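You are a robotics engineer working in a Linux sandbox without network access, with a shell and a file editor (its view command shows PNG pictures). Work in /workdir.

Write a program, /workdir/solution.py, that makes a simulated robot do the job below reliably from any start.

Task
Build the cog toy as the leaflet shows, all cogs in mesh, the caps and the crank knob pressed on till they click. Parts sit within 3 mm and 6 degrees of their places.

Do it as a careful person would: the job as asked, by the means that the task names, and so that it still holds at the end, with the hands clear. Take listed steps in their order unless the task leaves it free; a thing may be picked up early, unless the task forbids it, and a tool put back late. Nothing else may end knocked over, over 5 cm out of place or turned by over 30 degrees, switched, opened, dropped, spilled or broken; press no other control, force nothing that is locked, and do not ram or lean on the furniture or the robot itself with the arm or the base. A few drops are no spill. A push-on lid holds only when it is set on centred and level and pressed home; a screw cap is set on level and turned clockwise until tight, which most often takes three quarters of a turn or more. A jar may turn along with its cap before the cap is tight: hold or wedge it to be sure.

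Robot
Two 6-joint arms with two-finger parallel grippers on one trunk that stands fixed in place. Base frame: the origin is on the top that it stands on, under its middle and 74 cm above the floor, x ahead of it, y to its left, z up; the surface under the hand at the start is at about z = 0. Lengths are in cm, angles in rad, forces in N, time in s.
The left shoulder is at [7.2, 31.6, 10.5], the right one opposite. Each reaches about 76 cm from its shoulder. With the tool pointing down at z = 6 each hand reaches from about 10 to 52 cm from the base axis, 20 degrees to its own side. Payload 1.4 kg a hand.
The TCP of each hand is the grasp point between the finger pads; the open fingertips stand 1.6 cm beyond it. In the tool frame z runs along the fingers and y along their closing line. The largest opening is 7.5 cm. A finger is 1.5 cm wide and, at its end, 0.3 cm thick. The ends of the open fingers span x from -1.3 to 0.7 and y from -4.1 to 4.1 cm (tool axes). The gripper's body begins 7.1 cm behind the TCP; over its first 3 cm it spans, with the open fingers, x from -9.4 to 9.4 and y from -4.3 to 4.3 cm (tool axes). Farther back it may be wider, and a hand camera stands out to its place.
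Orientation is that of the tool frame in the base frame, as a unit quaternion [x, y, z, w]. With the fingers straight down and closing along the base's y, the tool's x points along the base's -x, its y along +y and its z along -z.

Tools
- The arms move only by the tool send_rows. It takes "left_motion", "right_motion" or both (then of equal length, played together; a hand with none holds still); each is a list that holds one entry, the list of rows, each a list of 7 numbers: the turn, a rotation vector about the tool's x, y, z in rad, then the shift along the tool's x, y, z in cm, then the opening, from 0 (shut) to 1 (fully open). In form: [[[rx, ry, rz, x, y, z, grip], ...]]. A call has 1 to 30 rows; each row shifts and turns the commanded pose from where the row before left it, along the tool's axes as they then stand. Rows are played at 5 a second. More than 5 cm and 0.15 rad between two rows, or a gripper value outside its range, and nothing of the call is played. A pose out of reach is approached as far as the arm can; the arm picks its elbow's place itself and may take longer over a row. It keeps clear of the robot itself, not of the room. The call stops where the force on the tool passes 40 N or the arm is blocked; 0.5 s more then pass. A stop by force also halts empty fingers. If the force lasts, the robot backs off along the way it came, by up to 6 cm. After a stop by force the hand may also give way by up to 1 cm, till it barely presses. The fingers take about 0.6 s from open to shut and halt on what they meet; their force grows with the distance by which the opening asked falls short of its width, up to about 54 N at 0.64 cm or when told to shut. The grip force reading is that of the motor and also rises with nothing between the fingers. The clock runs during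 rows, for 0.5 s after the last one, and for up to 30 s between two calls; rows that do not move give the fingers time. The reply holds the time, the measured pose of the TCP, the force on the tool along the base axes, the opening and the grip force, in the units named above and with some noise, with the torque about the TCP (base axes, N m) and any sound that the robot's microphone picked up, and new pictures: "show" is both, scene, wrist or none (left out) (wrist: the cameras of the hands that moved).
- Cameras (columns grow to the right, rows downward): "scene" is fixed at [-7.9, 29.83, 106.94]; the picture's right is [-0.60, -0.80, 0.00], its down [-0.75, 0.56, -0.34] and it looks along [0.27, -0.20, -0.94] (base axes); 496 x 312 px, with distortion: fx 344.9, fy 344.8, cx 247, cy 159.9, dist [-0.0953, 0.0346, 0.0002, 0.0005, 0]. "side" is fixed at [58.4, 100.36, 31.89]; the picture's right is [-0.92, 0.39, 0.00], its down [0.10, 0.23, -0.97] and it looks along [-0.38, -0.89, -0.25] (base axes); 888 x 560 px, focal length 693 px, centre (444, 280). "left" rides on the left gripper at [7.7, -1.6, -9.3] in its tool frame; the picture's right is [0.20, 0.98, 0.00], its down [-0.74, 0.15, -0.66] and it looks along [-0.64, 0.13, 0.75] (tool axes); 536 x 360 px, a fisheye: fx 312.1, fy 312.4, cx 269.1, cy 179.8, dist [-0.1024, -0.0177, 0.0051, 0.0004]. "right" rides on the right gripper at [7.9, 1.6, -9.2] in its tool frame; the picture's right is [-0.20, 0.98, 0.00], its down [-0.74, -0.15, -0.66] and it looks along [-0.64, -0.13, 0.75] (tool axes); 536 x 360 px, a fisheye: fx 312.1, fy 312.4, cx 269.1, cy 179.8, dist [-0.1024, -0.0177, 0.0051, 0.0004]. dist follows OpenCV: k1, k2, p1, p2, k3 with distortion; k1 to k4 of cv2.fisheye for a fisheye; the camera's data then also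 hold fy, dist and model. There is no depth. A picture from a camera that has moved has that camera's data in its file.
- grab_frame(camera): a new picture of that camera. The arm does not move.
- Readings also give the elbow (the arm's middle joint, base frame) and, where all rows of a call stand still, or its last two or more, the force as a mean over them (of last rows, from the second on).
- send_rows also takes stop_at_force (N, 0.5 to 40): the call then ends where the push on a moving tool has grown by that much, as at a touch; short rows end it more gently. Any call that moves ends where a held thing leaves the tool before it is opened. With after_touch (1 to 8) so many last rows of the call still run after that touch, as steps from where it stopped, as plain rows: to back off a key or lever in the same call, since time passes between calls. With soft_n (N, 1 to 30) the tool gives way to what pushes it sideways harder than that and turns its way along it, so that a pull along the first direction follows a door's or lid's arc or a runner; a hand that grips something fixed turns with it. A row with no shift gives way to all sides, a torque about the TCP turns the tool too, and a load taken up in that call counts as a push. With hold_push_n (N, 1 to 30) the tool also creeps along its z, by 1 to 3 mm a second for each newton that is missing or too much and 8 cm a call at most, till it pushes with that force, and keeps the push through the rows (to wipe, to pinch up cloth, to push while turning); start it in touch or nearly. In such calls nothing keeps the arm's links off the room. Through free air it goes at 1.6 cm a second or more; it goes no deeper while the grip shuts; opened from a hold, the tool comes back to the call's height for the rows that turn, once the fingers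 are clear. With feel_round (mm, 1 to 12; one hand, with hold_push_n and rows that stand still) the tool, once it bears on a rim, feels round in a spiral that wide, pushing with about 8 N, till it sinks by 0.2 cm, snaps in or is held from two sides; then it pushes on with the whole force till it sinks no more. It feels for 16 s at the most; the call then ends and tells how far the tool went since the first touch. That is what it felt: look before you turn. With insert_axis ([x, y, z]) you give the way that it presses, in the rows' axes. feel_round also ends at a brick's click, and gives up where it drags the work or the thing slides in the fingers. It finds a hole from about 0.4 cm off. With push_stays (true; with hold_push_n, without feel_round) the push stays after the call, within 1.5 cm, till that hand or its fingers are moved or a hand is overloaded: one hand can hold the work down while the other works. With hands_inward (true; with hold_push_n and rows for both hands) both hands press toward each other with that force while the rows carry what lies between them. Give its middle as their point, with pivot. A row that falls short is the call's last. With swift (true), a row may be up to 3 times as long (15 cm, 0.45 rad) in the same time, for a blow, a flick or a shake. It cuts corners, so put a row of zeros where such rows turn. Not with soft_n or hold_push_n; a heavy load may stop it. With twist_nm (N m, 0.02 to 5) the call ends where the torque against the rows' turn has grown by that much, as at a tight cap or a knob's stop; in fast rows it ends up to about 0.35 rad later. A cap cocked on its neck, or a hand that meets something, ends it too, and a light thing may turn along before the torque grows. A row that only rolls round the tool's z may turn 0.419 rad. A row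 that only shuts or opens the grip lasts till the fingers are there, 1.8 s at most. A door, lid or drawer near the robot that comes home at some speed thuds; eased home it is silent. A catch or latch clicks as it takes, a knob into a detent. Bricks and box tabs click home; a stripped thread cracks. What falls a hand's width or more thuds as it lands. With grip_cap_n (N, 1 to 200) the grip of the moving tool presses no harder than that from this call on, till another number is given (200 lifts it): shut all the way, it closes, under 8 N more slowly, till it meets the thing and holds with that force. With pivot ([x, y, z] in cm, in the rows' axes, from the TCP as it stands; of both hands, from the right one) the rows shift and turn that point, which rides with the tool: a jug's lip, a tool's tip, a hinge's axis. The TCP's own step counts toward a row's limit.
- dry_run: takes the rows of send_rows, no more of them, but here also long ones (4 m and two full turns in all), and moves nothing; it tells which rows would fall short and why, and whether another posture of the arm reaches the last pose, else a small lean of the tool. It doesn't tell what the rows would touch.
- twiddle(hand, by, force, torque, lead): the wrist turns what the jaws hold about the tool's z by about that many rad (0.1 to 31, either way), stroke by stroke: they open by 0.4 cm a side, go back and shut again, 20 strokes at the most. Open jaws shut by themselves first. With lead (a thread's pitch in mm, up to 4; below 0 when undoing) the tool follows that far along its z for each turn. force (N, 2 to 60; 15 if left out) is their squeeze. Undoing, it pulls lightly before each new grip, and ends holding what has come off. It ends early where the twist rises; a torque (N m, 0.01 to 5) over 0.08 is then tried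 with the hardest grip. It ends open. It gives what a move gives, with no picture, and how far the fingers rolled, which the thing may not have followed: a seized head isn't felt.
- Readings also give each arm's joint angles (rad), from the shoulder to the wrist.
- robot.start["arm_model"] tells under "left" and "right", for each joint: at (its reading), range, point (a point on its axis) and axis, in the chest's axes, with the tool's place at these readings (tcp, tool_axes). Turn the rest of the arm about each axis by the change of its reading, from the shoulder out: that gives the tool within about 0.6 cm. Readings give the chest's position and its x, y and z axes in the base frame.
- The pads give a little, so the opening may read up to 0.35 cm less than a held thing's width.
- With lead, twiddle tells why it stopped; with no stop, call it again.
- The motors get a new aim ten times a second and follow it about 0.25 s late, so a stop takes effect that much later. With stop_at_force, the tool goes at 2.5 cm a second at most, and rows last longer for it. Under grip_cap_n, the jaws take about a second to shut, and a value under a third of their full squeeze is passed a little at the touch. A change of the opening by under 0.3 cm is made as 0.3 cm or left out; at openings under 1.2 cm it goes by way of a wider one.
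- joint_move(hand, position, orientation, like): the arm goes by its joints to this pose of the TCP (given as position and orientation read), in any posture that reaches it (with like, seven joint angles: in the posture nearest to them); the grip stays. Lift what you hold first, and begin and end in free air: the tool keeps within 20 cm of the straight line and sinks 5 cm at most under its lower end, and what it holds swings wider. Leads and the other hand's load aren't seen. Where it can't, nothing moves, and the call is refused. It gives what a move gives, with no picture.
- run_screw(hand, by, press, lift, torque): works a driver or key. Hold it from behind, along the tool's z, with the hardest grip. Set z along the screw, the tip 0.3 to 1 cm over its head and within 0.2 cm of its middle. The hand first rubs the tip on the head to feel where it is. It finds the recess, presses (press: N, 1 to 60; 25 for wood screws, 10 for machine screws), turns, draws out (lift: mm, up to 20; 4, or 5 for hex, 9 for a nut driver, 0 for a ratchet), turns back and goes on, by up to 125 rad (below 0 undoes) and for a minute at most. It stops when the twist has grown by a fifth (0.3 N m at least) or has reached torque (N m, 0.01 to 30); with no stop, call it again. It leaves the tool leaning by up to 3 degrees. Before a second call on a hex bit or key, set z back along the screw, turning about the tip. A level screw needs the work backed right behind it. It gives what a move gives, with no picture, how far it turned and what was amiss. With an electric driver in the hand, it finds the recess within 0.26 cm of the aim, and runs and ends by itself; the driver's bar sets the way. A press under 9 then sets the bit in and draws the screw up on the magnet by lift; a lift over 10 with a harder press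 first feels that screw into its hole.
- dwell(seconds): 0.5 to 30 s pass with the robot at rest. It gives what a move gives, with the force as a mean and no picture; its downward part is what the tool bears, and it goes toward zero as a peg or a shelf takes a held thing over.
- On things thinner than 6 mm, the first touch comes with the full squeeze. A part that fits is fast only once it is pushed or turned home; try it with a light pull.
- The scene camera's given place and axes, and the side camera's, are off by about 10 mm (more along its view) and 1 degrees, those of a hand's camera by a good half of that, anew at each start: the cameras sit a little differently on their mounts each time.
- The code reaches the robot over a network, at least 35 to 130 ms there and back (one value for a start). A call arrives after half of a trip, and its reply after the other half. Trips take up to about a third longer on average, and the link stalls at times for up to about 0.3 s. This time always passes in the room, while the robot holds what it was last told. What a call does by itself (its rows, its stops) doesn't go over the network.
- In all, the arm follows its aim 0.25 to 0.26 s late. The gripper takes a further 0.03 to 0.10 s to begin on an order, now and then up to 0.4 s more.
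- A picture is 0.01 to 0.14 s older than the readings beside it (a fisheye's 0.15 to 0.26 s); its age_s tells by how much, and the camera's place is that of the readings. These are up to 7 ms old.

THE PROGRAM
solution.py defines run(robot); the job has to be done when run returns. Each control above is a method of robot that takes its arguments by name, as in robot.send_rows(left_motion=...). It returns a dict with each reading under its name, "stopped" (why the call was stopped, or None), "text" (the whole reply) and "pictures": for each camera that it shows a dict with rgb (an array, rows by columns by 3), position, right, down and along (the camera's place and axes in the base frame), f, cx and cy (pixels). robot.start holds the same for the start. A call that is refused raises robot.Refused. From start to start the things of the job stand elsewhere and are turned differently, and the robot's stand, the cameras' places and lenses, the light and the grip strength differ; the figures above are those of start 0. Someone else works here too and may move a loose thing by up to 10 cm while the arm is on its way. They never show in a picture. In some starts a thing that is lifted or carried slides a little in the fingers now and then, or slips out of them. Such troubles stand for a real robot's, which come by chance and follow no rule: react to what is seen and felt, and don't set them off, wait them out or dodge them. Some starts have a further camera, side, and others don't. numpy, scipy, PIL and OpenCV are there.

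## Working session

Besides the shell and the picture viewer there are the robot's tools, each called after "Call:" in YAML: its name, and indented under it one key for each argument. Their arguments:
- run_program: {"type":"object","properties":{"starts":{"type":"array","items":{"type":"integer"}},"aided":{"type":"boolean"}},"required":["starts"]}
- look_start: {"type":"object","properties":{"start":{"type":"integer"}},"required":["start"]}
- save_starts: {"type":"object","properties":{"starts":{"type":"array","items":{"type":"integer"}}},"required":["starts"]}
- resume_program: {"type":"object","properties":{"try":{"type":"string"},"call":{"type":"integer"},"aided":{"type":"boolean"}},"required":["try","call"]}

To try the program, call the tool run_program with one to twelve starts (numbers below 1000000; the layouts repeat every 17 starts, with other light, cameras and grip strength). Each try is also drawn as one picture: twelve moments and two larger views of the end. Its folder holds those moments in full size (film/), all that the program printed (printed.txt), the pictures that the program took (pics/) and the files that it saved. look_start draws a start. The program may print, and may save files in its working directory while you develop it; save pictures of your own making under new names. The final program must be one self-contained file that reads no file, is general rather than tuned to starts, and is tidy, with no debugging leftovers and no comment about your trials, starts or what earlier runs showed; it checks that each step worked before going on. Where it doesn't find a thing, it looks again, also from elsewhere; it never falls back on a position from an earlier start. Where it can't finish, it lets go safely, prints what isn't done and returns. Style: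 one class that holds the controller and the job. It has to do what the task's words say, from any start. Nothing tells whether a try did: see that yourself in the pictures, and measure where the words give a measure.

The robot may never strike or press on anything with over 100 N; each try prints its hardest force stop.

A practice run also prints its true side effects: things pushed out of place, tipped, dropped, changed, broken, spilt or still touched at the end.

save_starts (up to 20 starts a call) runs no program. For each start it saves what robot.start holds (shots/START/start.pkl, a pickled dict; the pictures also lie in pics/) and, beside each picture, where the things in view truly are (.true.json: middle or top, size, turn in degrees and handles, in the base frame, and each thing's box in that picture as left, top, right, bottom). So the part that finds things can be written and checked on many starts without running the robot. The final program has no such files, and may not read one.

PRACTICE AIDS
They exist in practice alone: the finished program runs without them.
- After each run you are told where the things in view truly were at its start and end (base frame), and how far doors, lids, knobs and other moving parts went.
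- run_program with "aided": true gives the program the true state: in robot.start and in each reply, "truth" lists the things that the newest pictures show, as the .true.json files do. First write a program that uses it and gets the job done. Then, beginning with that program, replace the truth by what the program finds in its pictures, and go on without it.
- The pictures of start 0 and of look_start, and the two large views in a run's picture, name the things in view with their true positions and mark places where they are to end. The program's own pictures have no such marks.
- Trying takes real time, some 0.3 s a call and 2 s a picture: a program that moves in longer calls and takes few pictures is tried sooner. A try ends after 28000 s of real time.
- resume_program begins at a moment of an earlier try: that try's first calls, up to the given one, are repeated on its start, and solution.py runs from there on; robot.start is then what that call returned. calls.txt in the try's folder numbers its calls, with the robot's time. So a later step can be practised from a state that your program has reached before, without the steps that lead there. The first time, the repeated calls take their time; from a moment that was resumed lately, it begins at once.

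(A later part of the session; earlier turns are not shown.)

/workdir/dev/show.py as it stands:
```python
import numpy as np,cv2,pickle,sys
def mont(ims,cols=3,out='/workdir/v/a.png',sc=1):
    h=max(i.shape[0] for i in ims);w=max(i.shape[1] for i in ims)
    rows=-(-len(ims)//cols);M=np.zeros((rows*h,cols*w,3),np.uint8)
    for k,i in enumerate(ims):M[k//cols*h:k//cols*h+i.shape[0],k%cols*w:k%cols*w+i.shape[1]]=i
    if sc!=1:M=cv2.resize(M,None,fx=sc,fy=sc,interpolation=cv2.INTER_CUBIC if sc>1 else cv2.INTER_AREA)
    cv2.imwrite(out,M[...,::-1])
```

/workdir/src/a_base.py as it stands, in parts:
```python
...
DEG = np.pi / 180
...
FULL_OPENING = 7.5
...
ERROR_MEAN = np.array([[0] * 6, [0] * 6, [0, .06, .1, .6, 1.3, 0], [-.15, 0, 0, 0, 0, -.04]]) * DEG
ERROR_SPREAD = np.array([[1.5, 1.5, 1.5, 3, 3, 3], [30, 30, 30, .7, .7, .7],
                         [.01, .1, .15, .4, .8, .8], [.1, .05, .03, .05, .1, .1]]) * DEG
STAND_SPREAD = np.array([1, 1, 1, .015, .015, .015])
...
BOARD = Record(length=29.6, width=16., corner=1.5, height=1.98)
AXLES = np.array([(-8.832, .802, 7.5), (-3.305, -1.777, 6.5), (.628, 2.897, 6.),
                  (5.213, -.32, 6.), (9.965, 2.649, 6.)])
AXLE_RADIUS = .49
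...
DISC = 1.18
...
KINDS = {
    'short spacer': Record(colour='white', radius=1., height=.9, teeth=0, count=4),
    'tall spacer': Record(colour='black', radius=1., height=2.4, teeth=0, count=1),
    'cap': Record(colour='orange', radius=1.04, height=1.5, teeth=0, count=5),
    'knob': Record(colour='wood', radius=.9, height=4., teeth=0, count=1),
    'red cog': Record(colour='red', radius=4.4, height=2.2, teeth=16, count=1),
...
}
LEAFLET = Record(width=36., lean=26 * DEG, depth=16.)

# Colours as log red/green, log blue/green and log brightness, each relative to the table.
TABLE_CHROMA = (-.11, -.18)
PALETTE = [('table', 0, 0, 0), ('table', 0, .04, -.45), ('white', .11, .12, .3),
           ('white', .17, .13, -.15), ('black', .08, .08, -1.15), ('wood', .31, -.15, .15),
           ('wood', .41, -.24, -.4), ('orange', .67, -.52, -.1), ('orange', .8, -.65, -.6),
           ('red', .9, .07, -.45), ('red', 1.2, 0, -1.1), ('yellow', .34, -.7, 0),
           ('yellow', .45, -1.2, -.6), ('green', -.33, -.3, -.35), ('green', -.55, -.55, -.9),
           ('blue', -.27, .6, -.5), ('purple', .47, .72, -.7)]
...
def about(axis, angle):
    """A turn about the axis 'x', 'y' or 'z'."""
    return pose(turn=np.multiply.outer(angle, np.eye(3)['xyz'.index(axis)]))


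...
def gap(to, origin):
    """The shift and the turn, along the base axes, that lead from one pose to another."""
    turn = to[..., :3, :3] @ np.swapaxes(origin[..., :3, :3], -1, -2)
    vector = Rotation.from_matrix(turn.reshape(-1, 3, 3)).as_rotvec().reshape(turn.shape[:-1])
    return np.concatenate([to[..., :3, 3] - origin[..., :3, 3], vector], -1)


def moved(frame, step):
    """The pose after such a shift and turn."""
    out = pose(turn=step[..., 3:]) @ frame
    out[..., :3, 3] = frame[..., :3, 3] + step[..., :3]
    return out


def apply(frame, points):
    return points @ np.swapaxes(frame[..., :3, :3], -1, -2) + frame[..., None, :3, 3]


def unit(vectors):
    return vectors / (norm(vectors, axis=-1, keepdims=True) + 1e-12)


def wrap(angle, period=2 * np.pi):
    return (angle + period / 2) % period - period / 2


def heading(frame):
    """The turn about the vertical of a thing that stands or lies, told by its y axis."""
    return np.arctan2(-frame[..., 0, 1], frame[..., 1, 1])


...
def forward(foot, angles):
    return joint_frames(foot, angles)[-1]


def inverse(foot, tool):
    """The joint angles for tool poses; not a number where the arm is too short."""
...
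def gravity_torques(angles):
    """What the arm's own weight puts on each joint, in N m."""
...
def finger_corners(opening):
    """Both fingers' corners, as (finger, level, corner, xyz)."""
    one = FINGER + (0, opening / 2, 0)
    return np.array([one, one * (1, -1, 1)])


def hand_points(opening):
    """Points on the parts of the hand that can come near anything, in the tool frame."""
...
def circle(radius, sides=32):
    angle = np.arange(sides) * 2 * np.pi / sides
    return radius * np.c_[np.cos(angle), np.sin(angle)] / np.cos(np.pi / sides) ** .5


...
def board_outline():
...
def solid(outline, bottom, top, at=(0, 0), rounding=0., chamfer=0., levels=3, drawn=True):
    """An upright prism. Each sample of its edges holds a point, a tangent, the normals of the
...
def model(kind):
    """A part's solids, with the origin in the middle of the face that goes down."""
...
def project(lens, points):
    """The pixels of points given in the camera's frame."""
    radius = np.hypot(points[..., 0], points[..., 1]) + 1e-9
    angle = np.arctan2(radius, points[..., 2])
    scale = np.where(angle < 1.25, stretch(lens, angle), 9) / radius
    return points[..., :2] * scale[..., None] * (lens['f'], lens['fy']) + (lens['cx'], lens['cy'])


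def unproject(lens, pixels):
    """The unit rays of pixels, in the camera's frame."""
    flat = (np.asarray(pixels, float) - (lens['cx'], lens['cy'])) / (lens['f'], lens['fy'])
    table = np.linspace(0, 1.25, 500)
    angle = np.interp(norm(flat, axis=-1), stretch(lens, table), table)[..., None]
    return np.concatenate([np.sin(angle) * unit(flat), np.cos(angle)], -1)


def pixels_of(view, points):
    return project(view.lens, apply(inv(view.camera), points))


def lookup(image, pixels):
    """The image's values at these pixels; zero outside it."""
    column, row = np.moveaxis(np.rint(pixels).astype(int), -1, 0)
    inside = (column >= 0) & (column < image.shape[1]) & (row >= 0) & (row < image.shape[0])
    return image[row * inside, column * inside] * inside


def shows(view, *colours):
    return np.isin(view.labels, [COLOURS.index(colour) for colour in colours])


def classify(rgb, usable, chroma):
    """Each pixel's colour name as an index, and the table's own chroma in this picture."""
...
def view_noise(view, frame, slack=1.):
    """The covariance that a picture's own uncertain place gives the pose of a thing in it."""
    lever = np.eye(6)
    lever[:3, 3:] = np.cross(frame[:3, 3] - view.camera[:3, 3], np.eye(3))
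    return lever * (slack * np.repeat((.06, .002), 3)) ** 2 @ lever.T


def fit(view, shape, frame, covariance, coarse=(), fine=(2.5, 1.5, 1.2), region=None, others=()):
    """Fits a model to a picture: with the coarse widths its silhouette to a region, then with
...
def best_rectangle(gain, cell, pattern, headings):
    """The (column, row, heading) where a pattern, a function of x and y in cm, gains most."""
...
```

View /workdir/v/a.png

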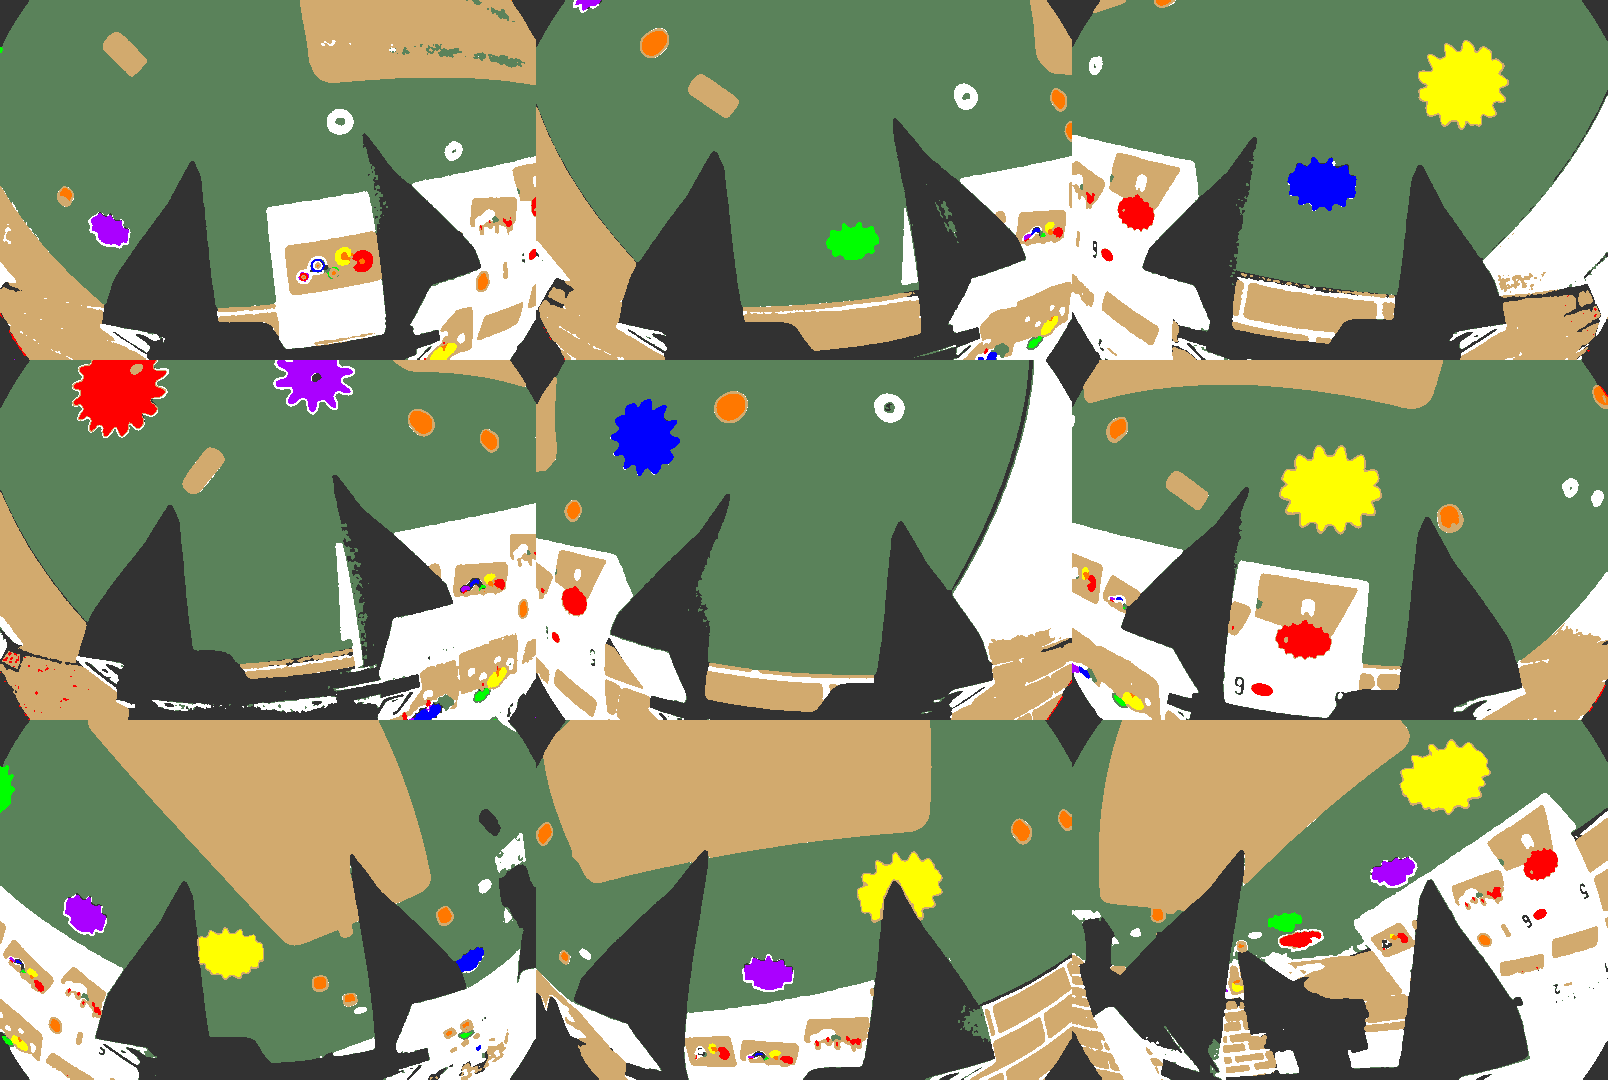

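```bash
cd /workdir/src; python - <<'E'
s=open('a_base.py').read()
s=s.replace("""('wood', .31, -.15, .15),
           ('wood', .41, -.24, -.4), ('orange', .67, -.52, -.1), ('orange', .8, -.65, -.6),
""","""('wood', .31, -.15, .15),
           ('wood', .41, -.24, -.45), ('wood', .17, -.1, .3), ('orange', .67, -.52, -.1),
           ('orange', .8, -.65, -.6), ('orange', .55, -.34, 0),
""")
open('a_base.py','w').write(s)
E
cat > b_ctrl.py <<'E'


def resting(kind, how, spot, yaw):
    """The pose of a part that rests 'upright', 'lying' or 'inverted' over a spot."""
    spec = KINDS[kind]
    lean, middle = {'upright': (0, spec.height / 2), 'lying': (np.pi / 2, spec.radius),
                    'inverted': (np.pi, spec.height / 2)}[how]
    return (pose(np.add(spot, (0, 0, middle))) @ about('z', yaw) @ about('y', lean)
            @ pose((0, 0, -spec.height / 2)))


def middle_of(part):
    return apply(part.pose, np.array([[0, 0, KINDS[part.kind].height / 2]]))[0]


def loose(shift, turn, lift=0., lean=0.):
    """The covariance of a thing that may have slid and turned on what it stands on."""
    return np.diag(np.square([shift, shift, lift, lean, lean, turn]))


class Trouble(Exception):
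    """A step did not work out."""


class CogToy:
    """The controller of both arms and the job."""

    def __init__(self, robot):
        self.robot = robot
        self.hands = [self.new_hand(robot.start, name, index)
                      for index, name in enumerate(('left', 'right'))]
        self.stand = np.zeros(6)
        self.errors = np.array([ERROR_MEAN, ERROR_MEAN])
        self.sightings = []
        self.models = {kind: model(kind) for kind in KINDS}
        self.parts = []
        self.board = None
        self.leaflet = None
        self.reply = None
        self.take_readings(robot.start)

    # ------------------------------------------------------------ readings and calibration

    @staticmethod
    def new_hand(start, name, index):
        arm, real = start['arm_model'][name], [0, 1, 3, 4, 5, 6]
        side = 1 if name == 'right' else -1
        signs, zero = np.array([side, 1, 1, 1, side, side]), np.array([0, 0, 0, 0, np.pi / 2, 0])
        limits = np.sort((np.array(arm['range'])[real].T - zero) * signs, 0)
        foot = np.add(arm['point'][0], start['chest position']) * (1, 1, 0)
        return Record(name=name, index=index, side=side, foot=foot, limits=limits,
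                      convert=lambda joints: (np.array(joints)[real] - zero) * signs,
                      angles=None, play=np.zeros(6), grip=1., chroma=np.array(TABLE_CHROMA),
                      mount=None, tips=None, held=None)

    def take_readings(self, reply):
        self.reply = reply
        for hand in self.hands:
            angles = hand.convert(reply[hand.name + '_joint angles'])
            if hand.angles is not None:
                hand.play = (hand.play + (angles - hand.angles) / .003).clip(-1, 1)
            turn = Rotation.from_quat(reply[hand.name + '_orientation']).as_rotvec()
            hand.angles, hand.reading = angles, pose(reply[hand.name + '_position'], turn)
            hand.opening = reply[hand.name + '_opening']
            hand.force = np.array(reply[hand.name + '_force'])

    def bend(self, index, torques, play):
        """How far the joints truly stand from their readings."""
        errors = self.errors[index]
        return errors[..., 0, :] + errors[..., 2, :] * torques + errors[..., 3, :] * play

    def true_pose(self, hand, angles, play=0):
        angles = angles + self.bend(hand.index, gravity_torques(angles), play)
        return pose(self.stand[:3], self.stand[3:]) @ forward(hand.foot, angles)

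    def tool(self, hand):
        """Where the hand truly is."""
        rest = inv(forward(hand.foot, hand.angles)) @ hand.reading
        return self.true_pose(hand, hand.angles, hand.play) @ rest

    def angles_for(self, hand, tool, play=0):
        """The joint readings at which the hand truly has this pose."""
        true = angles = inverse(hand.foot, inv(pose(self.stand[:3], self.stand[3:])) @ tool)
        for _ in range(2 if tool.ndim == 2 else 1):
            angles = true - self.bend(hand.index, gravity_torques(np.nan_to_num(angles)), play)
        return angles

    def camera_of(self, shot, change=np.zeros((3, 6))):
        """Where a hand camera truly was, if need be with stand, joints and mount changed."""
        stand, mount = self.stand + change[0], self.errors[shot.index, 1] + change[2]
        angles = shot.angles + self.bend(shot.index, shot.torques, shot.play) + change[1]
        return (pose(stand[:3], stand[3:]) @ forward(shot.foot, angles) @ shot.mount
                @ pose(mount[..., :3], mount[..., 3:]))

    def in_hand_pixels(self, hand, points, change=np.zeros(6)):
        mount = self.errors[hand.index, 1] + change
        return project(hand.lens, apply(inv(hand.mount @ pose(mount[:3], mount[3:])), points))

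    def note(self, view, found, mark):
        """Keeps a fit as a sighting of a landmark."""
        covariance = found.covariance + view_noise(view, found.pose)
        self.sightings.append(Record(
            **vars(view.shot), seen=inv(view.camera) @ found.pose, offset=found.offset,
            whiten=np.linalg.cholesky(inv(covariance)).T, mark=mark))

    def calibrate(self, rounds=1):
        """Adjusts the arms' errors and the landmarks to all sightings and to the fingertips."""
        marks = list({id(each.mark): each.mark for each in self.sightings}.values())
        spread = np.r_[STAND_SPREAD, ERROR_SPREAD.ravel(), ERROR_SPREAD.ravel(),
                       np.tile((20, 20, 1), len(marks))]
        for _ in range(rounds):
            normal, gradient = np.diag(spread ** -2.), np.zeros(len(spread))
            gradient[:54] = np.r_[self.stand, (self.errors - ERROR_MEAN).ravel()] / spread[:54] ** 2
            terms = [self.fingertip_terms(hand) for hand in self.hands if hand.tips is not None]
            for columns, rows, misfit in terms + self.sighting_terms(marks):
                normal[np.ix_(columns, columns)] += rows.T @ rows
                gradient[columns] += rows.T @ misfit
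            step = -np.linalg.solve(normal, gradient)
            self.stand = self.stand + step[:6]
            self.errors = self.errors + step[6:54].reshape(2, 4, 6)
            for mark, (x, y, yaw) in zip(marks, step[54:].reshape(-1, 3)):
                mark.pose = moved(mark.pose, np.array([x, y, 0, 0, 0, yaw]))

    def fingertip_terms(self, hand):
        tips = finger_corners(FULL_OPENING)[:, 0, 0] + np.outer((1, -1), (0, .1, 0))
        misfit = np.array([(self.in_hand_pixels(hand, tips, change) - hand.tips).ravel() / .7
                           for change in 1e-5 * np.eye(7)[:, 1:]])
        return 12 + 24 * hand.index + np.arange(6), (misfit[1:] - misfit[0]).T / 1e-5, misfit[0]

    def sighting_terms(self, marks):
        if not self.sightings:
            return []
        each = Record(**{key: np.array([getattr(one, key) for one in self.sightings])
                         for key in vars(self.sightings[0]) if key != 'mark'})
        places = np.array([one.mark.pose for one in self.sightings])
        gaps = np.stack([gap(places, self.camera_of(each, change.reshape(3, 6)) @ each.seen)
                         for change in 1e-5 * np.eye(19)[:, 1:]], -1)
        slopes = each.whiten @ (gaps[..., 1:] - gaps[..., :1]) / 1e-5
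        misfit = (each.whiten @ (gaps[..., :1] - each.offset[..., None]))[..., 0]
        joints = slopes[..., 6:12]
        rows = np.concatenate([slopes, joints * each.torques[:, None], joints * each.play[:, None],
                               each.whiten[..., [0, 1, 5]]], -1)
        size = (misfit ** 2).sum(1)
        trust = (1 + size / max(8, 3 * np.median(size))) ** -.5
        first = {id(mark): 54 + 3 * number for number, mark in enumerate(marks)}
        return [(np.r_[:6, 6 + 24 * one.index + np.arange(24), first[id(one.mark)] + np.arange(3)],
                 rows[i] * trust[i], misfit[i] * trust[i]) for i, one in enumerate(self.sightings)]

    # ------------------------------------------------------------ moving

    def play_rows(self, hand, readings, still=0, **options):
        """Takes the hand through these poses, as its readings would tell them."""
        poses = np.concatenate([hand.reading[None], np.reshape(readings, (-1, 4, 4))])
        steps = gap(inv(poses[:-1]) @ poses[1:], np.eye(4))
        steps = np.vstack([np.roll(steps, 3, 1), np.zeros((still, 6))])
        rows = [[*map(float, step), float(hand.grip)] for step in steps]
        batches = np.array_split(np.arange(len(rows)), -(-len(rows) // 30))
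        for batch in batches:
            show = options.get('show', 'none') if batch is batches[-1] else 'none'
            self.take_readings(self.robot.send_rows(
                **{hand.name + '_motion': [[rows[i] for i in batch]], **options, 'show': show}))
            if self.reply['stopped']:
                break
        return self.reply['stopped']

    def joint_path(self, hand, stops):
        """Joint angles from where the hand is through these stops, a row apart."""
        path = [hand.angles]
        for stop in stops:
            poses = forward(hand.foot, np.linspace(path[-1], stop, 9))
            steps = gap(poses[1:], poses[:-1])
            rows = 8 * max(norm(steps[:, :3], axis=1).max() / 4, norm(steps[:, 3:], axis=1).max() / .13)
            path += list(np.linspace(path[-1], stop, int(rows) + 2)[1:])
        return np.array(path[1:])

    def stance(self, hand, bearing, reach=20., height=14., tilt=5., roll=0.):
        """A pose told from the arm's foot; bearing and roll in degrees toward the other arm."""
        return (pose(hand.foot) @ about('z', hand.side * bearing * DEG) @ pose((reach, 0, height))
                @ about('y', -tilt * DEG) @ about('z', hand.side * roll * DEG) @ about('y', np.pi))

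    def travel(self, hand, goal, **options):
        path = self.joint_path(hand, [self.angles_for(hand, goal)])
        return self.play_rows(hand, forward(hand.foot, path), **options)

    # ------------------------------------------------------------ looking

    def snapshot(self, hand):
        """A view from the hand's camera, with the hand at rest."""
        picture = (self.reply.get('pictures') or {}).get(hand.name)
        if picture is None:
            picture = self.robot.grab_frame(camera=hand.name)['pictures'][hand.name]
        axes = np.array([picture['right'], picture['down'], picture['along']], float).T
        camera = pose(picture['position'], Rotation.from_matrix(axes).as_rotvec())
        shot = Record(index=hand.index, foot=hand.foot, angles=hand.angles, play=hand.play,
                      torques=gravity_torques(hand.angles),
                      mount=inv(forward(hand.foot, hand.angles)) @ camera)
        if hand.mount is None:
            hand.mount = inv(hand.reading) @ camera
            hand.lens = {key: picture[key] for key in ('f', 'fy', 'cx', 'cy', 'dist', 'model')}
        return Record(hand=hand, shot=shot, lens=hand.lens, opening=hand.opening,
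                      rgb=np.float32(picture['rgb']), camera=self.camera_of(shot))

    def develop(self, view):
        """Masks the fingers and the picture's dark corners, and names the colours."""
        hand, (rows, columns) = view.hand, view.rgb.shape[:2]
        y, x = np.indices((rows, columns))
        rim = np.hypot(x - view.lens['cx'], y - view.lens['cy']) > .45 * columns
        hidden = np.uint8(rim & (view.rgb.max(2) < 20))
        pieces = [np.linspace(*finger[level:level + 2], 4).reshape(-1, 3)
                  for finger in finger_corners(view.opening) for level in range(3)]
        pieces += [np.array([(x, y + dy, z) for x, z in ((.9, -5.6), (-9, -5), (.9, -8))
                             for dy in (0, 1.5)]) for y in np.arange(-6, 5, 1.5)]
        for piece in pieces:
            outline = cv2.convexHull(np.int32(self.in_hand_pixels(hand, piece)))
            cv2.fillConvexPoly(hidden, outline, 1)
        hidden[[0, -1]] = hidden[:, [0, -1]] = 1
        view.clear = cv2.dilate(hidden, np.ones((7, 7), np.uint8)) == 0
        view.labels, hand.chroma = classify(view.rgb, view.clear, hand.chroma)
        view.camera = self.camera_of(view.shot)
        return view

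    def find_fingertips(self, hand, views):
        """The open fingers are what stays dark while all else goes by."""
        light = np.percentile([view.rgb.mean(2) for view in views], 70, axis=0).astype(np.float32)
        light = cv2.resize(light, None, fx=4, fy=4, interpolation=cv2.INTER_CUBIC)
        tips = []
        for finger in finger_corners(FULL_OPENING):
            tip, knee = self.in_hand_pixels(hand, finger[:2, :2].mean(1))
            corner = np.int32(4 * (tip - (55, 55))).clip(0)
            window = light[corner[1]:corner[1] + 520, corner[0]:corner[0] + 440]
            dark = np.uint8(window < np.percentile(window, (2, 70)).mean())
            _, pieces, stats, _ = cv2.connectedComponentsWithStats(dark)
            points = np.argwhere(pieces == 1 + stats[1:, cv2.CC_STAT_AREA].argmax())[:, ::-1]
            outward = points @ unit(tip - knee)
            tips.append((points[outward > outward.max() - 4].mean(0) + corner - 1.5) / 4
                        + .5 * unit(tip - knee))
        hand.tips = np.array(tips)

    @staticmethod
    def from_above(views, height, *colours):
        """A map, in half centimetres from (0, -80), of how often a spot showed these colours."""
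        y, x = np.mgrid[-80:80:.5, 0:90:.5]
        spots = np.dstack([x, y, np.full(x.shape, height)])
        votes, looks = 0., .2
        for view in views:
            pixels = pixels_of(view, spots)
            weight = lookup(view.clear, pixels) * (40 / norm(spots - view.camera[:3, 3], axis=2)) ** 2
            votes, looks = votes + weight * lookup(shows(view, *colours), pixels), looks + weight
        return votes / looks

    def rough_board(self, views):
        """The board, but for a half turn, as the best rectangle of wood with table round it."""
        def pattern(x, y):
            out = np.maximum(np.abs(x) - BOARD.length / 2, np.abs(y) - BOARD.width / 2)
            return out < 0, (out > 0) & (out < 3)
        layers = [self.from_above(views, 1.5, colour) for colour in ('wood', 'table')]
        score, column, row, yaw = best_rectangle(layers, .5, pattern, np.arange(0, 180, 4) * DEG)
        if score < 1.05:
            raise Trouble('the board is not in sight')
        return pose((column / 2, row / 2 - 80, 0), (0, 0, yaw))

    def find_leaflet(self, views):
        """The leaflet's foot is a stretch of paper with table before it and at both ends."""
        def pattern(x, y):
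            beside = np.abs(y) - LEAFLET.width / 2
            return ((x > 0) & (x < 2) & (beside < 0), (x < 0) & (x > -2) & (beside < 0),
                    (np.abs(x) < 1.5) & (beside > 0) & (beside < 3))
        table = self.from_above(views, 0, 'table')
        layers = [self.from_above(views, 0, 'white', 'wood'), table, table / 2]
        score, column, row, yaw = best_rectangle(layers, .5, pattern, np.arange(-70, 71, 2) * DEG)
        self.leaflet = pose((column / 2, row / 2 - 80, 0), (0, 0, yaw)) if score > 1.6 else None
        return score

    def board_model(self):
        """The board with its axles and what has been put on them."""
        shape = [solid(board_outline(), 0, BOARD.height, levels=1)]
        for x, y, top in AXLES:
            shape.append(solid(circle(AXLE_RADIUS, 16), BOARD.height, top, (x, y), chamfer=.15,
                               levels=7))
        return shape

    def fit_board(self, view, guess, covariance, coarse=(), fine=(2.5, 1.5, 1.2), others=()):
        return fit(view, self.board.shape[:None if fine else 1], guess, covariance, coarse, fine,
                   ~shows(view, 'table') * (1 - .5 * ~shows(view, 'wood')), others)

    def settle_on_board(self, views):
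        """Calibrates the arms on the board, starting from its rough place."""
        self.board = Record(pose=self.rough_board(views), shape=self.board_model())
        inner = np.c_[board_outline() * .8, np.full(len(board_outline()), BOARD.height)]
        cover = [lookup(shows(view, 'wood'), pixels_of(view, apply(self.board.pose, inner))).mean()
                 for view in views]
        views = [views[i] for i in np.argsort(cover)[::-1] if cover[i] > .12]
        for widths, slack in (((45, 30, 20, 12, 8, 5, 3), 20), ((20, 12, 8, 5, 3), 8)):
            earlier, self.sightings = self.sightings, []
            for view in views:
                view.camera = self.camera_of(view.shot)
                found = self.fit_board(view, self.board.pose, loose(slack / 10, slack / 200)
                                       + view_noise(view, self.board.pose, slack), widths, ())
                if found and found.support > .7 and found.count > 30:
                    self.note(view, found, self.board)
                    if not earlier:
                        self.calibrate(2)
            self.calibrate(4)
        turns = [self.board.pose, self.board.pose @ about('z', np.pi)]
        for view in views:
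            view.camera = self.camera_of(view.shot)
        fits = [[self.fit_board(view, guess, view_noise(view, guess, 4), (6, 3)) for view in views]
                for guess in turns]
        better = np.argmax([sum(found.support for found in row if found) for row in fits])
        self.board.pose, self.sightings = turns[better], []
        for view, found in zip(views, fits[better]):
            if found and found.support > .5 and found.count > 40:
                self.note(view, found, self.board)
        if len(self.sightings) < 2:
            raise Trouble('the board could not be measured')
        self.calibrate(4)

    def fit_part(self, view, kind, guess, shift, turn, coarse=(5, 3), others=()):
        noise = loose(shift, turn) + view_noise(view, guess, 1.5)
        return fit(view, self.models[kind], guess, noise, coarse,
                   region=shows(view, KINDS[kind].colour), others=others)

    def blobs(self, view, kind):
        """The spots where a patch of a part's colour and size lies by itself."""
        spec, eye = KINDS[kind], view.camera[:3, 3]
        patch = cv2.morphologyEx(np.uint8(shows(view, spec.colour)), cv2.MORPH_OPEN,
                                 cv2.getStructuringElement(cv2.MORPH_CROSS, (3, 3)))
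        for outline in cv2.findContours(patch, cv2.RETR_EXTERNAL, cv2.CHAIN_APPROX_NONE)[0]:
            hull = cv2.convexHull(outline)
            size = cv2.moments(hull)
            if size['m00'] < 25:
                continue
            centre = np.array([size['m10'], size['m01']]) / size['m00']
            ray = view.camera[:3, :3] @ unproject(view.lens, centre)
            if ray[2] > -.3:
                continue
            run = (spec.height / 2 if spec.radius < 2 and kind != 'knob' else .8) - eye[2]
            spot = (eye + ray * run / ray[2]) * (1, 1, 0)
            around = outline[:, 0] + 5 * unit(outline[:, 0] - centre)
            area = size['m00'] * (norm(spot - eye) / view.lens['f']) ** 2
            thick = min(spec.height, 2.5) if not spec.teeth else DISC
            expected = (np.pi * spec.radius ** 2 * -ray[2]
                        + 2 * spec.radius * thick * np.sqrt(1 - ray[2] ** 2))
            if (.35 < area / expected < 2.6 and lookup(view.clear, around).mean() > .85
                    and lookup(shows(view, 'table'), around).mean() > .6):
                yield spot

    def identify(self, view, kind, spot):
        """How a part rests at this spot: the best of the ways it could."""
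        teeth = KINDS[kind].teeth
        if teeth:
            ways = [('upright', yaw) for yaw in np.arange(3) * 2 * np.pi / 3 / teeth]
        elif kind == 'knob':
            ways = [('lying', yaw) for yaw in np.arange(8) * np.pi / 4]
        else:
            ways = [('upright', 0)]
        fits = []
        for how, yaw in ways:
            found = self.fit_part(view, kind, resting(kind, how, spot, yaw), .6,
                                  .4 if how == 'lying' else .1 * bool(teeth))
            if found:
                found.how = how
                fits.append(found)
        return max(fits, key=lambda found: found.support, default=None)

    def register(self, view):
        """Adds what a view shows to the list of loose parts, and to the calibration."""
        view.camera = self.camera_of(view.shot)
        for kind, spec in KINDS.items():
            for spot in self.blobs(view, kind):
                found = self.identify(view, kind, spot)
                if not found or found.support < .55 or found.share < .7:
                    continue
                seen = Record(kind=kind, pose=found.pose)
                same = [part for part in self.parts if part.kind == kind
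                        and norm(middle_of(part) - middle_of(seen)) < 1.9]
                if same:
                    part = same[0]
                else:
                    spot = middle_of(seen) * (1, 1, 0)
                    part = Record(kind=kind, how=found.how, looks=[], axle=None,
                                  pose=resting(kind, found.how, spot, heading(found.pose)))
                    self.parts.append(part)
                part.looks.append((found.support, norm(spot - view.camera[:3, 3])))
                if spec.teeth:
                    turn = heading(found.pose) - heading(part.pose)
                    found.pose = found.pose @ about('z', wrap(turn, 2 * np.pi / spec.teeth) - turn)
                if kind != 'knob':
                    self.note(view, found, part)

    def survey(self):
        """Looks over the whole table with both hands, calibrates and lists the things."""
        views = []
        for hand in self.hands:
            own = []
            for stance in SURVEY:
                self.travel(hand, self.stance(hand, *stance), still=2, show='wrist')
                own.append(self.snapshot(hand))
            self.travel(hand, self.stance(hand, -45))
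            self.find_fingertips(hand, own)
            views += own
        self.calibrate(3)
        views = [self.develop(view) for view in views]
        self.settle_on_board(views)
        for view in views:
            self.register(view)
        self.calibrate(3)
        for view in views:
            view.camera = self.camera_of(view.shot)
        self.find_leaflet(views)
        return views
E
cat >> a_base.py <<'E'
E
cd ../dev; cat > t_cov.py <<'E'
import sys,pickle;sys.path.insert(0,'../src')
exec(open('../src/a_base.py').read()+open('../src/b_ctrl.py').read())
from show import *
st=pickle.load(open('../shots/2/start.pkl','rb'))
job=CogToy(Record(start=st));hand=job.hands[1];v=job.develop(job.snapshot(hand))
S=[(-60,20,14,12,-15),(-35,22,14,5,10),(-10,20,14,20,-15),(15,22,14,10,10),(38,22,14,20,0),(58,20,14,5,-10),
   (50,21,13,-5,-85),(20,19,12,-15,-100),(-30,19,12,-15,-100),(0,19,12,-15,100),(45,20,13,-5,80)]
y,x=np.mgrid[-80:80:.5,-10:90:.5];spots=np.dstack([x,y,0*x+.5]);n=0
for s in S:
    T=job.stance(hand,*s);a=job.angles_for(hand,T);print(s,np.degrees(np.minimum(a-hand.limits[0],hand.limits[1]-a)).round(),apply(T,hand_points(7.5))[:,2].min().round(1))
    v.camera=T@hand.mount;clear=cv2.erode(np.uint8(v.clear),np.ones((21,21)))
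    d=spots-v.camera[:3,3];n=n+lookup(clear,pixels_of(v,spots))*(-unit(d)[...,2]>.3)
im=cv2.applyColorMap(np.uint8(np.minimum(n,5)*50),cv2.COLORMAP_VIRIDIS)[...,::-1].copy()
import json,glob
for s in range(17):
    for t in json.load(open(glob.glob(f'../shots/{s}/pics/*scene.true.json')[0]))['things'][1:]:
        cv2.circle(im,(int(t['centre'][0]*2+20),int(-abs(t['centre'][1])*2+160)),1,(255,0,0),-1)
mont([im,np.uint8(v.rgb*(.4+.6*v.clear[...,None]))],2,sc=1.6)
E
python t_cov.py
```

```text
(-60, 20, 14, 12, -15) [ 85.  70.  61.  18.  87. 106.] 12.1
(-35, 22, 14, 5, 10) [115.  81.  69.  13.  88. 110.] 12.3
(-10, 20, 14, 20, -15) [134.  63.  55.  24.  87. 106.] 11.9
(15, 22, 14, 10, 10) [156.  77.  65.  17.  88. 110.] 12.2
(38, 22, 14, 20, 0) [135.  68.  58.  26.  88. 118.] 12.3
(58, 20, 14, 5, -10) [117.  77.  65.  12.  88. 110.] 12.3
(50, 21, 13, -5, -85) [134.  81.  65.   6.  87.  44.] 11.0
(20, 19, 12, -15, -100) [157.  83.  64.  -0.  85.  28.] 9.4
(-30, 19, 12, -15, -100) [107.  83.  64.  -0.  85.  28.] 9.4
(0, 19, 12, -15, 100) [159.  83.  64.  -0.  85.  28.] 9.4
(45, 20, 13, -5, 80) [117.  79.  64.   6.  87.  49.] 11.0
```

View /workdir/v/a.png

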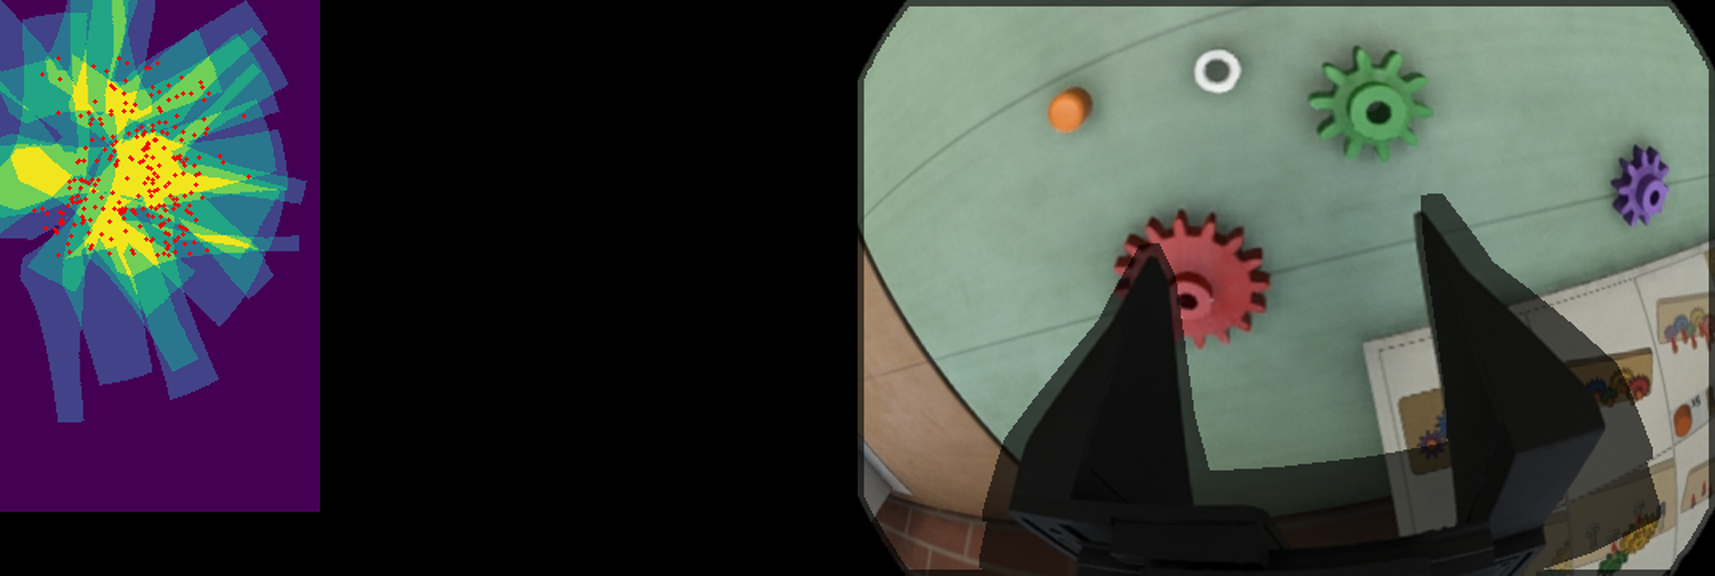

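```bash
cd /workdir/dev; cat > t_cov.py <<'E'
import sys,pickle,itertools;sys.path.insert(0,'../src')
exec(open('../src/a_base.py').read()+open('../src/b_ctrl.py').read())
from show import *
st=pickle.load(open('../shots/2/start.pkl','rb'))
job=CogToy(Record(start=st));hand=job.hands[1];v=job.develop(job.snapshot(hand))
y,x=np.mgrid[-68:5:1.5,-2:70:1.5];spots=np.dstack([x,y,0*x+.5]).reshape(-1,3)
r=norm(spots-hand.foot,axis=1);spots=spots[(r>7.5)&(r<64)&(norm(spots,axis=1)>7)]
dt=cv2.distanceTransform(np.uint8(v.clear),cv2.DIST_L2,3)
C=[];Q=[]
for s in itertools.product(range(-70,61,10),(20,24),(14,),(0,10,20),(-105,-80,-50,-20,0,20,50,80,105)):
    T=job.stance(hand,*s);a=job.angles_for(hand,T);P=apply(T,hand_points(7.5))
    if not np.minimum(a-hand.limits[0],hand.limits[1]-a).min()>5*DEG or P[:,2].min()<10.9:continue
    if norm(P[:,:2],axis=1).min()<13 or norm(P[:,:2]-hand.foot[:2],axis=1).min()<9.5:continue
    v.camera=T@hand.mount;d=spots-v.camera[:3,3];D=norm(d,axis=1);m=lookup(dt,pixels_of(v,spots))*D/312
    # hidden by own base
    t=(((hand.foot-v.camera[:3,3])[:2]*d[:,:2]).sum(1)/(d[:,:2]**2).sum(1)).clip(0,1);hid=norm(v.camera[:2,3]+t[:,None]*d[:,:2]-hand.foot[:2],axis=1)<5
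    good=(-d[:,2]/D>.33)&~hid;C.append(s);Q.append(np.r_[good*(m>2),good*(m>4.5)])
Q=np.array(Q,float);n=len(spots)
def cost(c):return (np.exp(-1.3*c[...,:n]).mean(-1)+.7*np.exp(-2*c[...,n:]).mean(-1))
N=11;sel=[0]*N
for it in range(6):
    for k in range(N):
        c=Q[sel].sum(0)-Q[sel[k]];sel[k]=cost(c+Q).argmin()
c=Q[sel].sum(0);print(sorted(C[i] for i in sel),np.bincount(c[:n].astype(int)),np.bincount(c[n:].astype(int)));print(spots[c[:n]==0][:,:2].tolist())
E
python t_cov.py
```

```text
[(-70, 20, 14, 0, -50), (-40, 24, 14, 0, 80), (-30, 20, 14, 10, -50), (-10, 20, 14, 20, -50), (-10, 20, 14, 20, 50), (20, 20, 14, 20, -50), (30, 24, 14, 0, 50), (30, 24, 14, 20, -50), (40, 20, 14, 0, 50), (40, 20, 14, 0, 80), (50, 24, 14, 0, -80)] [  5 105 373 730 630 198  69  10   5] [ 67 704 859 431  54  10]
[[-2.0, -30.5], [-2.0, -29.0], [-2.0, -27.5], [-2.0, -26.0], [-0.5, -26.0]]
```

```bash
cd /workdir/src; python - <<'E'
s=open('a_base.py').read()
s=s.replace("""LEAFLET = Record(""","""LEAFLET = Record(""").replace("""# Colours as log""","""# Hand poses that between them show the whole table: bearing, reach, height, tilt and roll.
SURVEY = [(-70, 20, 14, 0, -50), (-30, 20, 14, 10, -50), (-10, 20, 14, 20, -50),
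          (20, 20, 14, 20, -50), (30, 24, 14, 20, -50), (50, 24, 14, 0, -80), (40, 20, 14, 0, 50),
          (40, 20, 14, 0, 80), (30, 24, 14, 0, 50), (-10, 20, 14, 20, 50), (-40, 24, 14, 0, 80)]

# Colours as log""")
open('a_base.py','w').write(s)
E
cat > z_dev.py <<'E'


import pickle as _pickle, time as _time, traceback as _tb
np.set_printoptions(precision=2, suppress=True, linewidth=200)


class Recorder:
    def __init__(self, robot):
        self._robot, self.Refused, self.start = robot, robot.Refused, robot.start
        self._file = open('replies.pkl', 'wb')
        self.calls = 0
        self._dump('start', {}, robot.start)

    def _dump(self, name, args, reply):
        if isinstance(reply, dict):
            reply = dict(reply)
            reply['pictures'] = {k: {**p, 'rgb': cv2.imencode('.png', p['rgb'], [cv2.IMWRITE_PNG_COMPRESSION, 1])[1]}
                                 for k, p in (reply.get('pictures') or {}).items()}
        _pickle.dump((name, args, reply), self._file)
        self._file.flush()

    def __getattr__(self, name):
        def call(**args):
            self.calls += 1
            try:
                reply = getattr(self._robot, name)(**args)
            except self.Refused as error:
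                self._dump(name, args, str(error))
                raise
            self._dump(name, args, reply)
            return reply
        return call
E
cat > build.sh <<'E'
#!/bin/bash
# usage: build.sh main-file
cd /workdir/src; cat a_base.py b_ctrl.py $(ls c_*.py 2>/dev/null) z_dev.py $1 > ../solution.py; python -c "compile(open('/workdir/solution.py').read(),'s','exec')"
E
chmod +x build.sh
cat > m_survey.py <<'E'


def run(robot):
    job = CogToy(Recorder(robot))
    for hand in job.hands:
        for stance in SURVEY:
            job.travel(hand, job.stance(hand, *stance), still=2, show='wrist')
            if job.reply['stopped'] or 'reach' in job.reply['text']:
                print(stance, job.reply['stopped'], [k for k in job.reply if 'reach' in k])
        job.travel(hand, job.stance(hand, -45))
E
./build.sh m_survey.py
cat > ../dev/replay.py <<'E'
import pickle,cv2,glob,sys,json
import numpy as np
np.set_printoptions(precision=2,suppress=True,linewidth=200)
class End(BaseException):pass
class Refused(Exception):pass
def folder(run): return glob.glob(f'/workdir/runs/{int(run):03d}_*')[0]
def entries(run):
    f=open(folder(run)+'/replies.pkl','rb')
    while True:
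        try: name,args,r=pickle.load(f)
        except EOFError: return
        yield name,args,r
def decode(r):
    if isinstance(r,dict):
        for p in r['pictures'].values(): p['rgb']=cv2.imdecode(p['rgb'],1)
    return r
class Replay:
    Refused=Refused
    def __init__(s,run,stop=10**9):
        s.it=entries(run);s.start=decode(next(s.it)[2]);s.calls=0;s.stop=stop
    def __getattr__(s,name):
        def call(**a):
            if s.calls>=s.stop: raise End
            try:n,args,r=next(s.it)
            except StopIteration: raise End
            s.calls+=1
            if n!=name: print('DIVERGED at',s.calls,n,name);raise End
            if isinstance(r,str): raise Refused(r)
            return decode(r)
        return call
def source(): return ''.join(open(f).read() for f in ['/workdir/src/a_base.py','/workdir/src/b_ctrl.py']+sorted(glob.glob('/workdir/src/c_*.py')))
def load(g):
    open('/tmp/joined.py','w').write(source());exec(compile(source(),'/tmp/joined.py','exec'),g)
def truth(start):
    T={}
    for f in glob.glob(f'/workdir/shots/{start%17}/pics/*.true.json'):
        for t in json.load(open(f))['things']: T[t['name'],tuple(t['centre'])]=t
    return list(T.values())
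E
```

```text
(no output)
```

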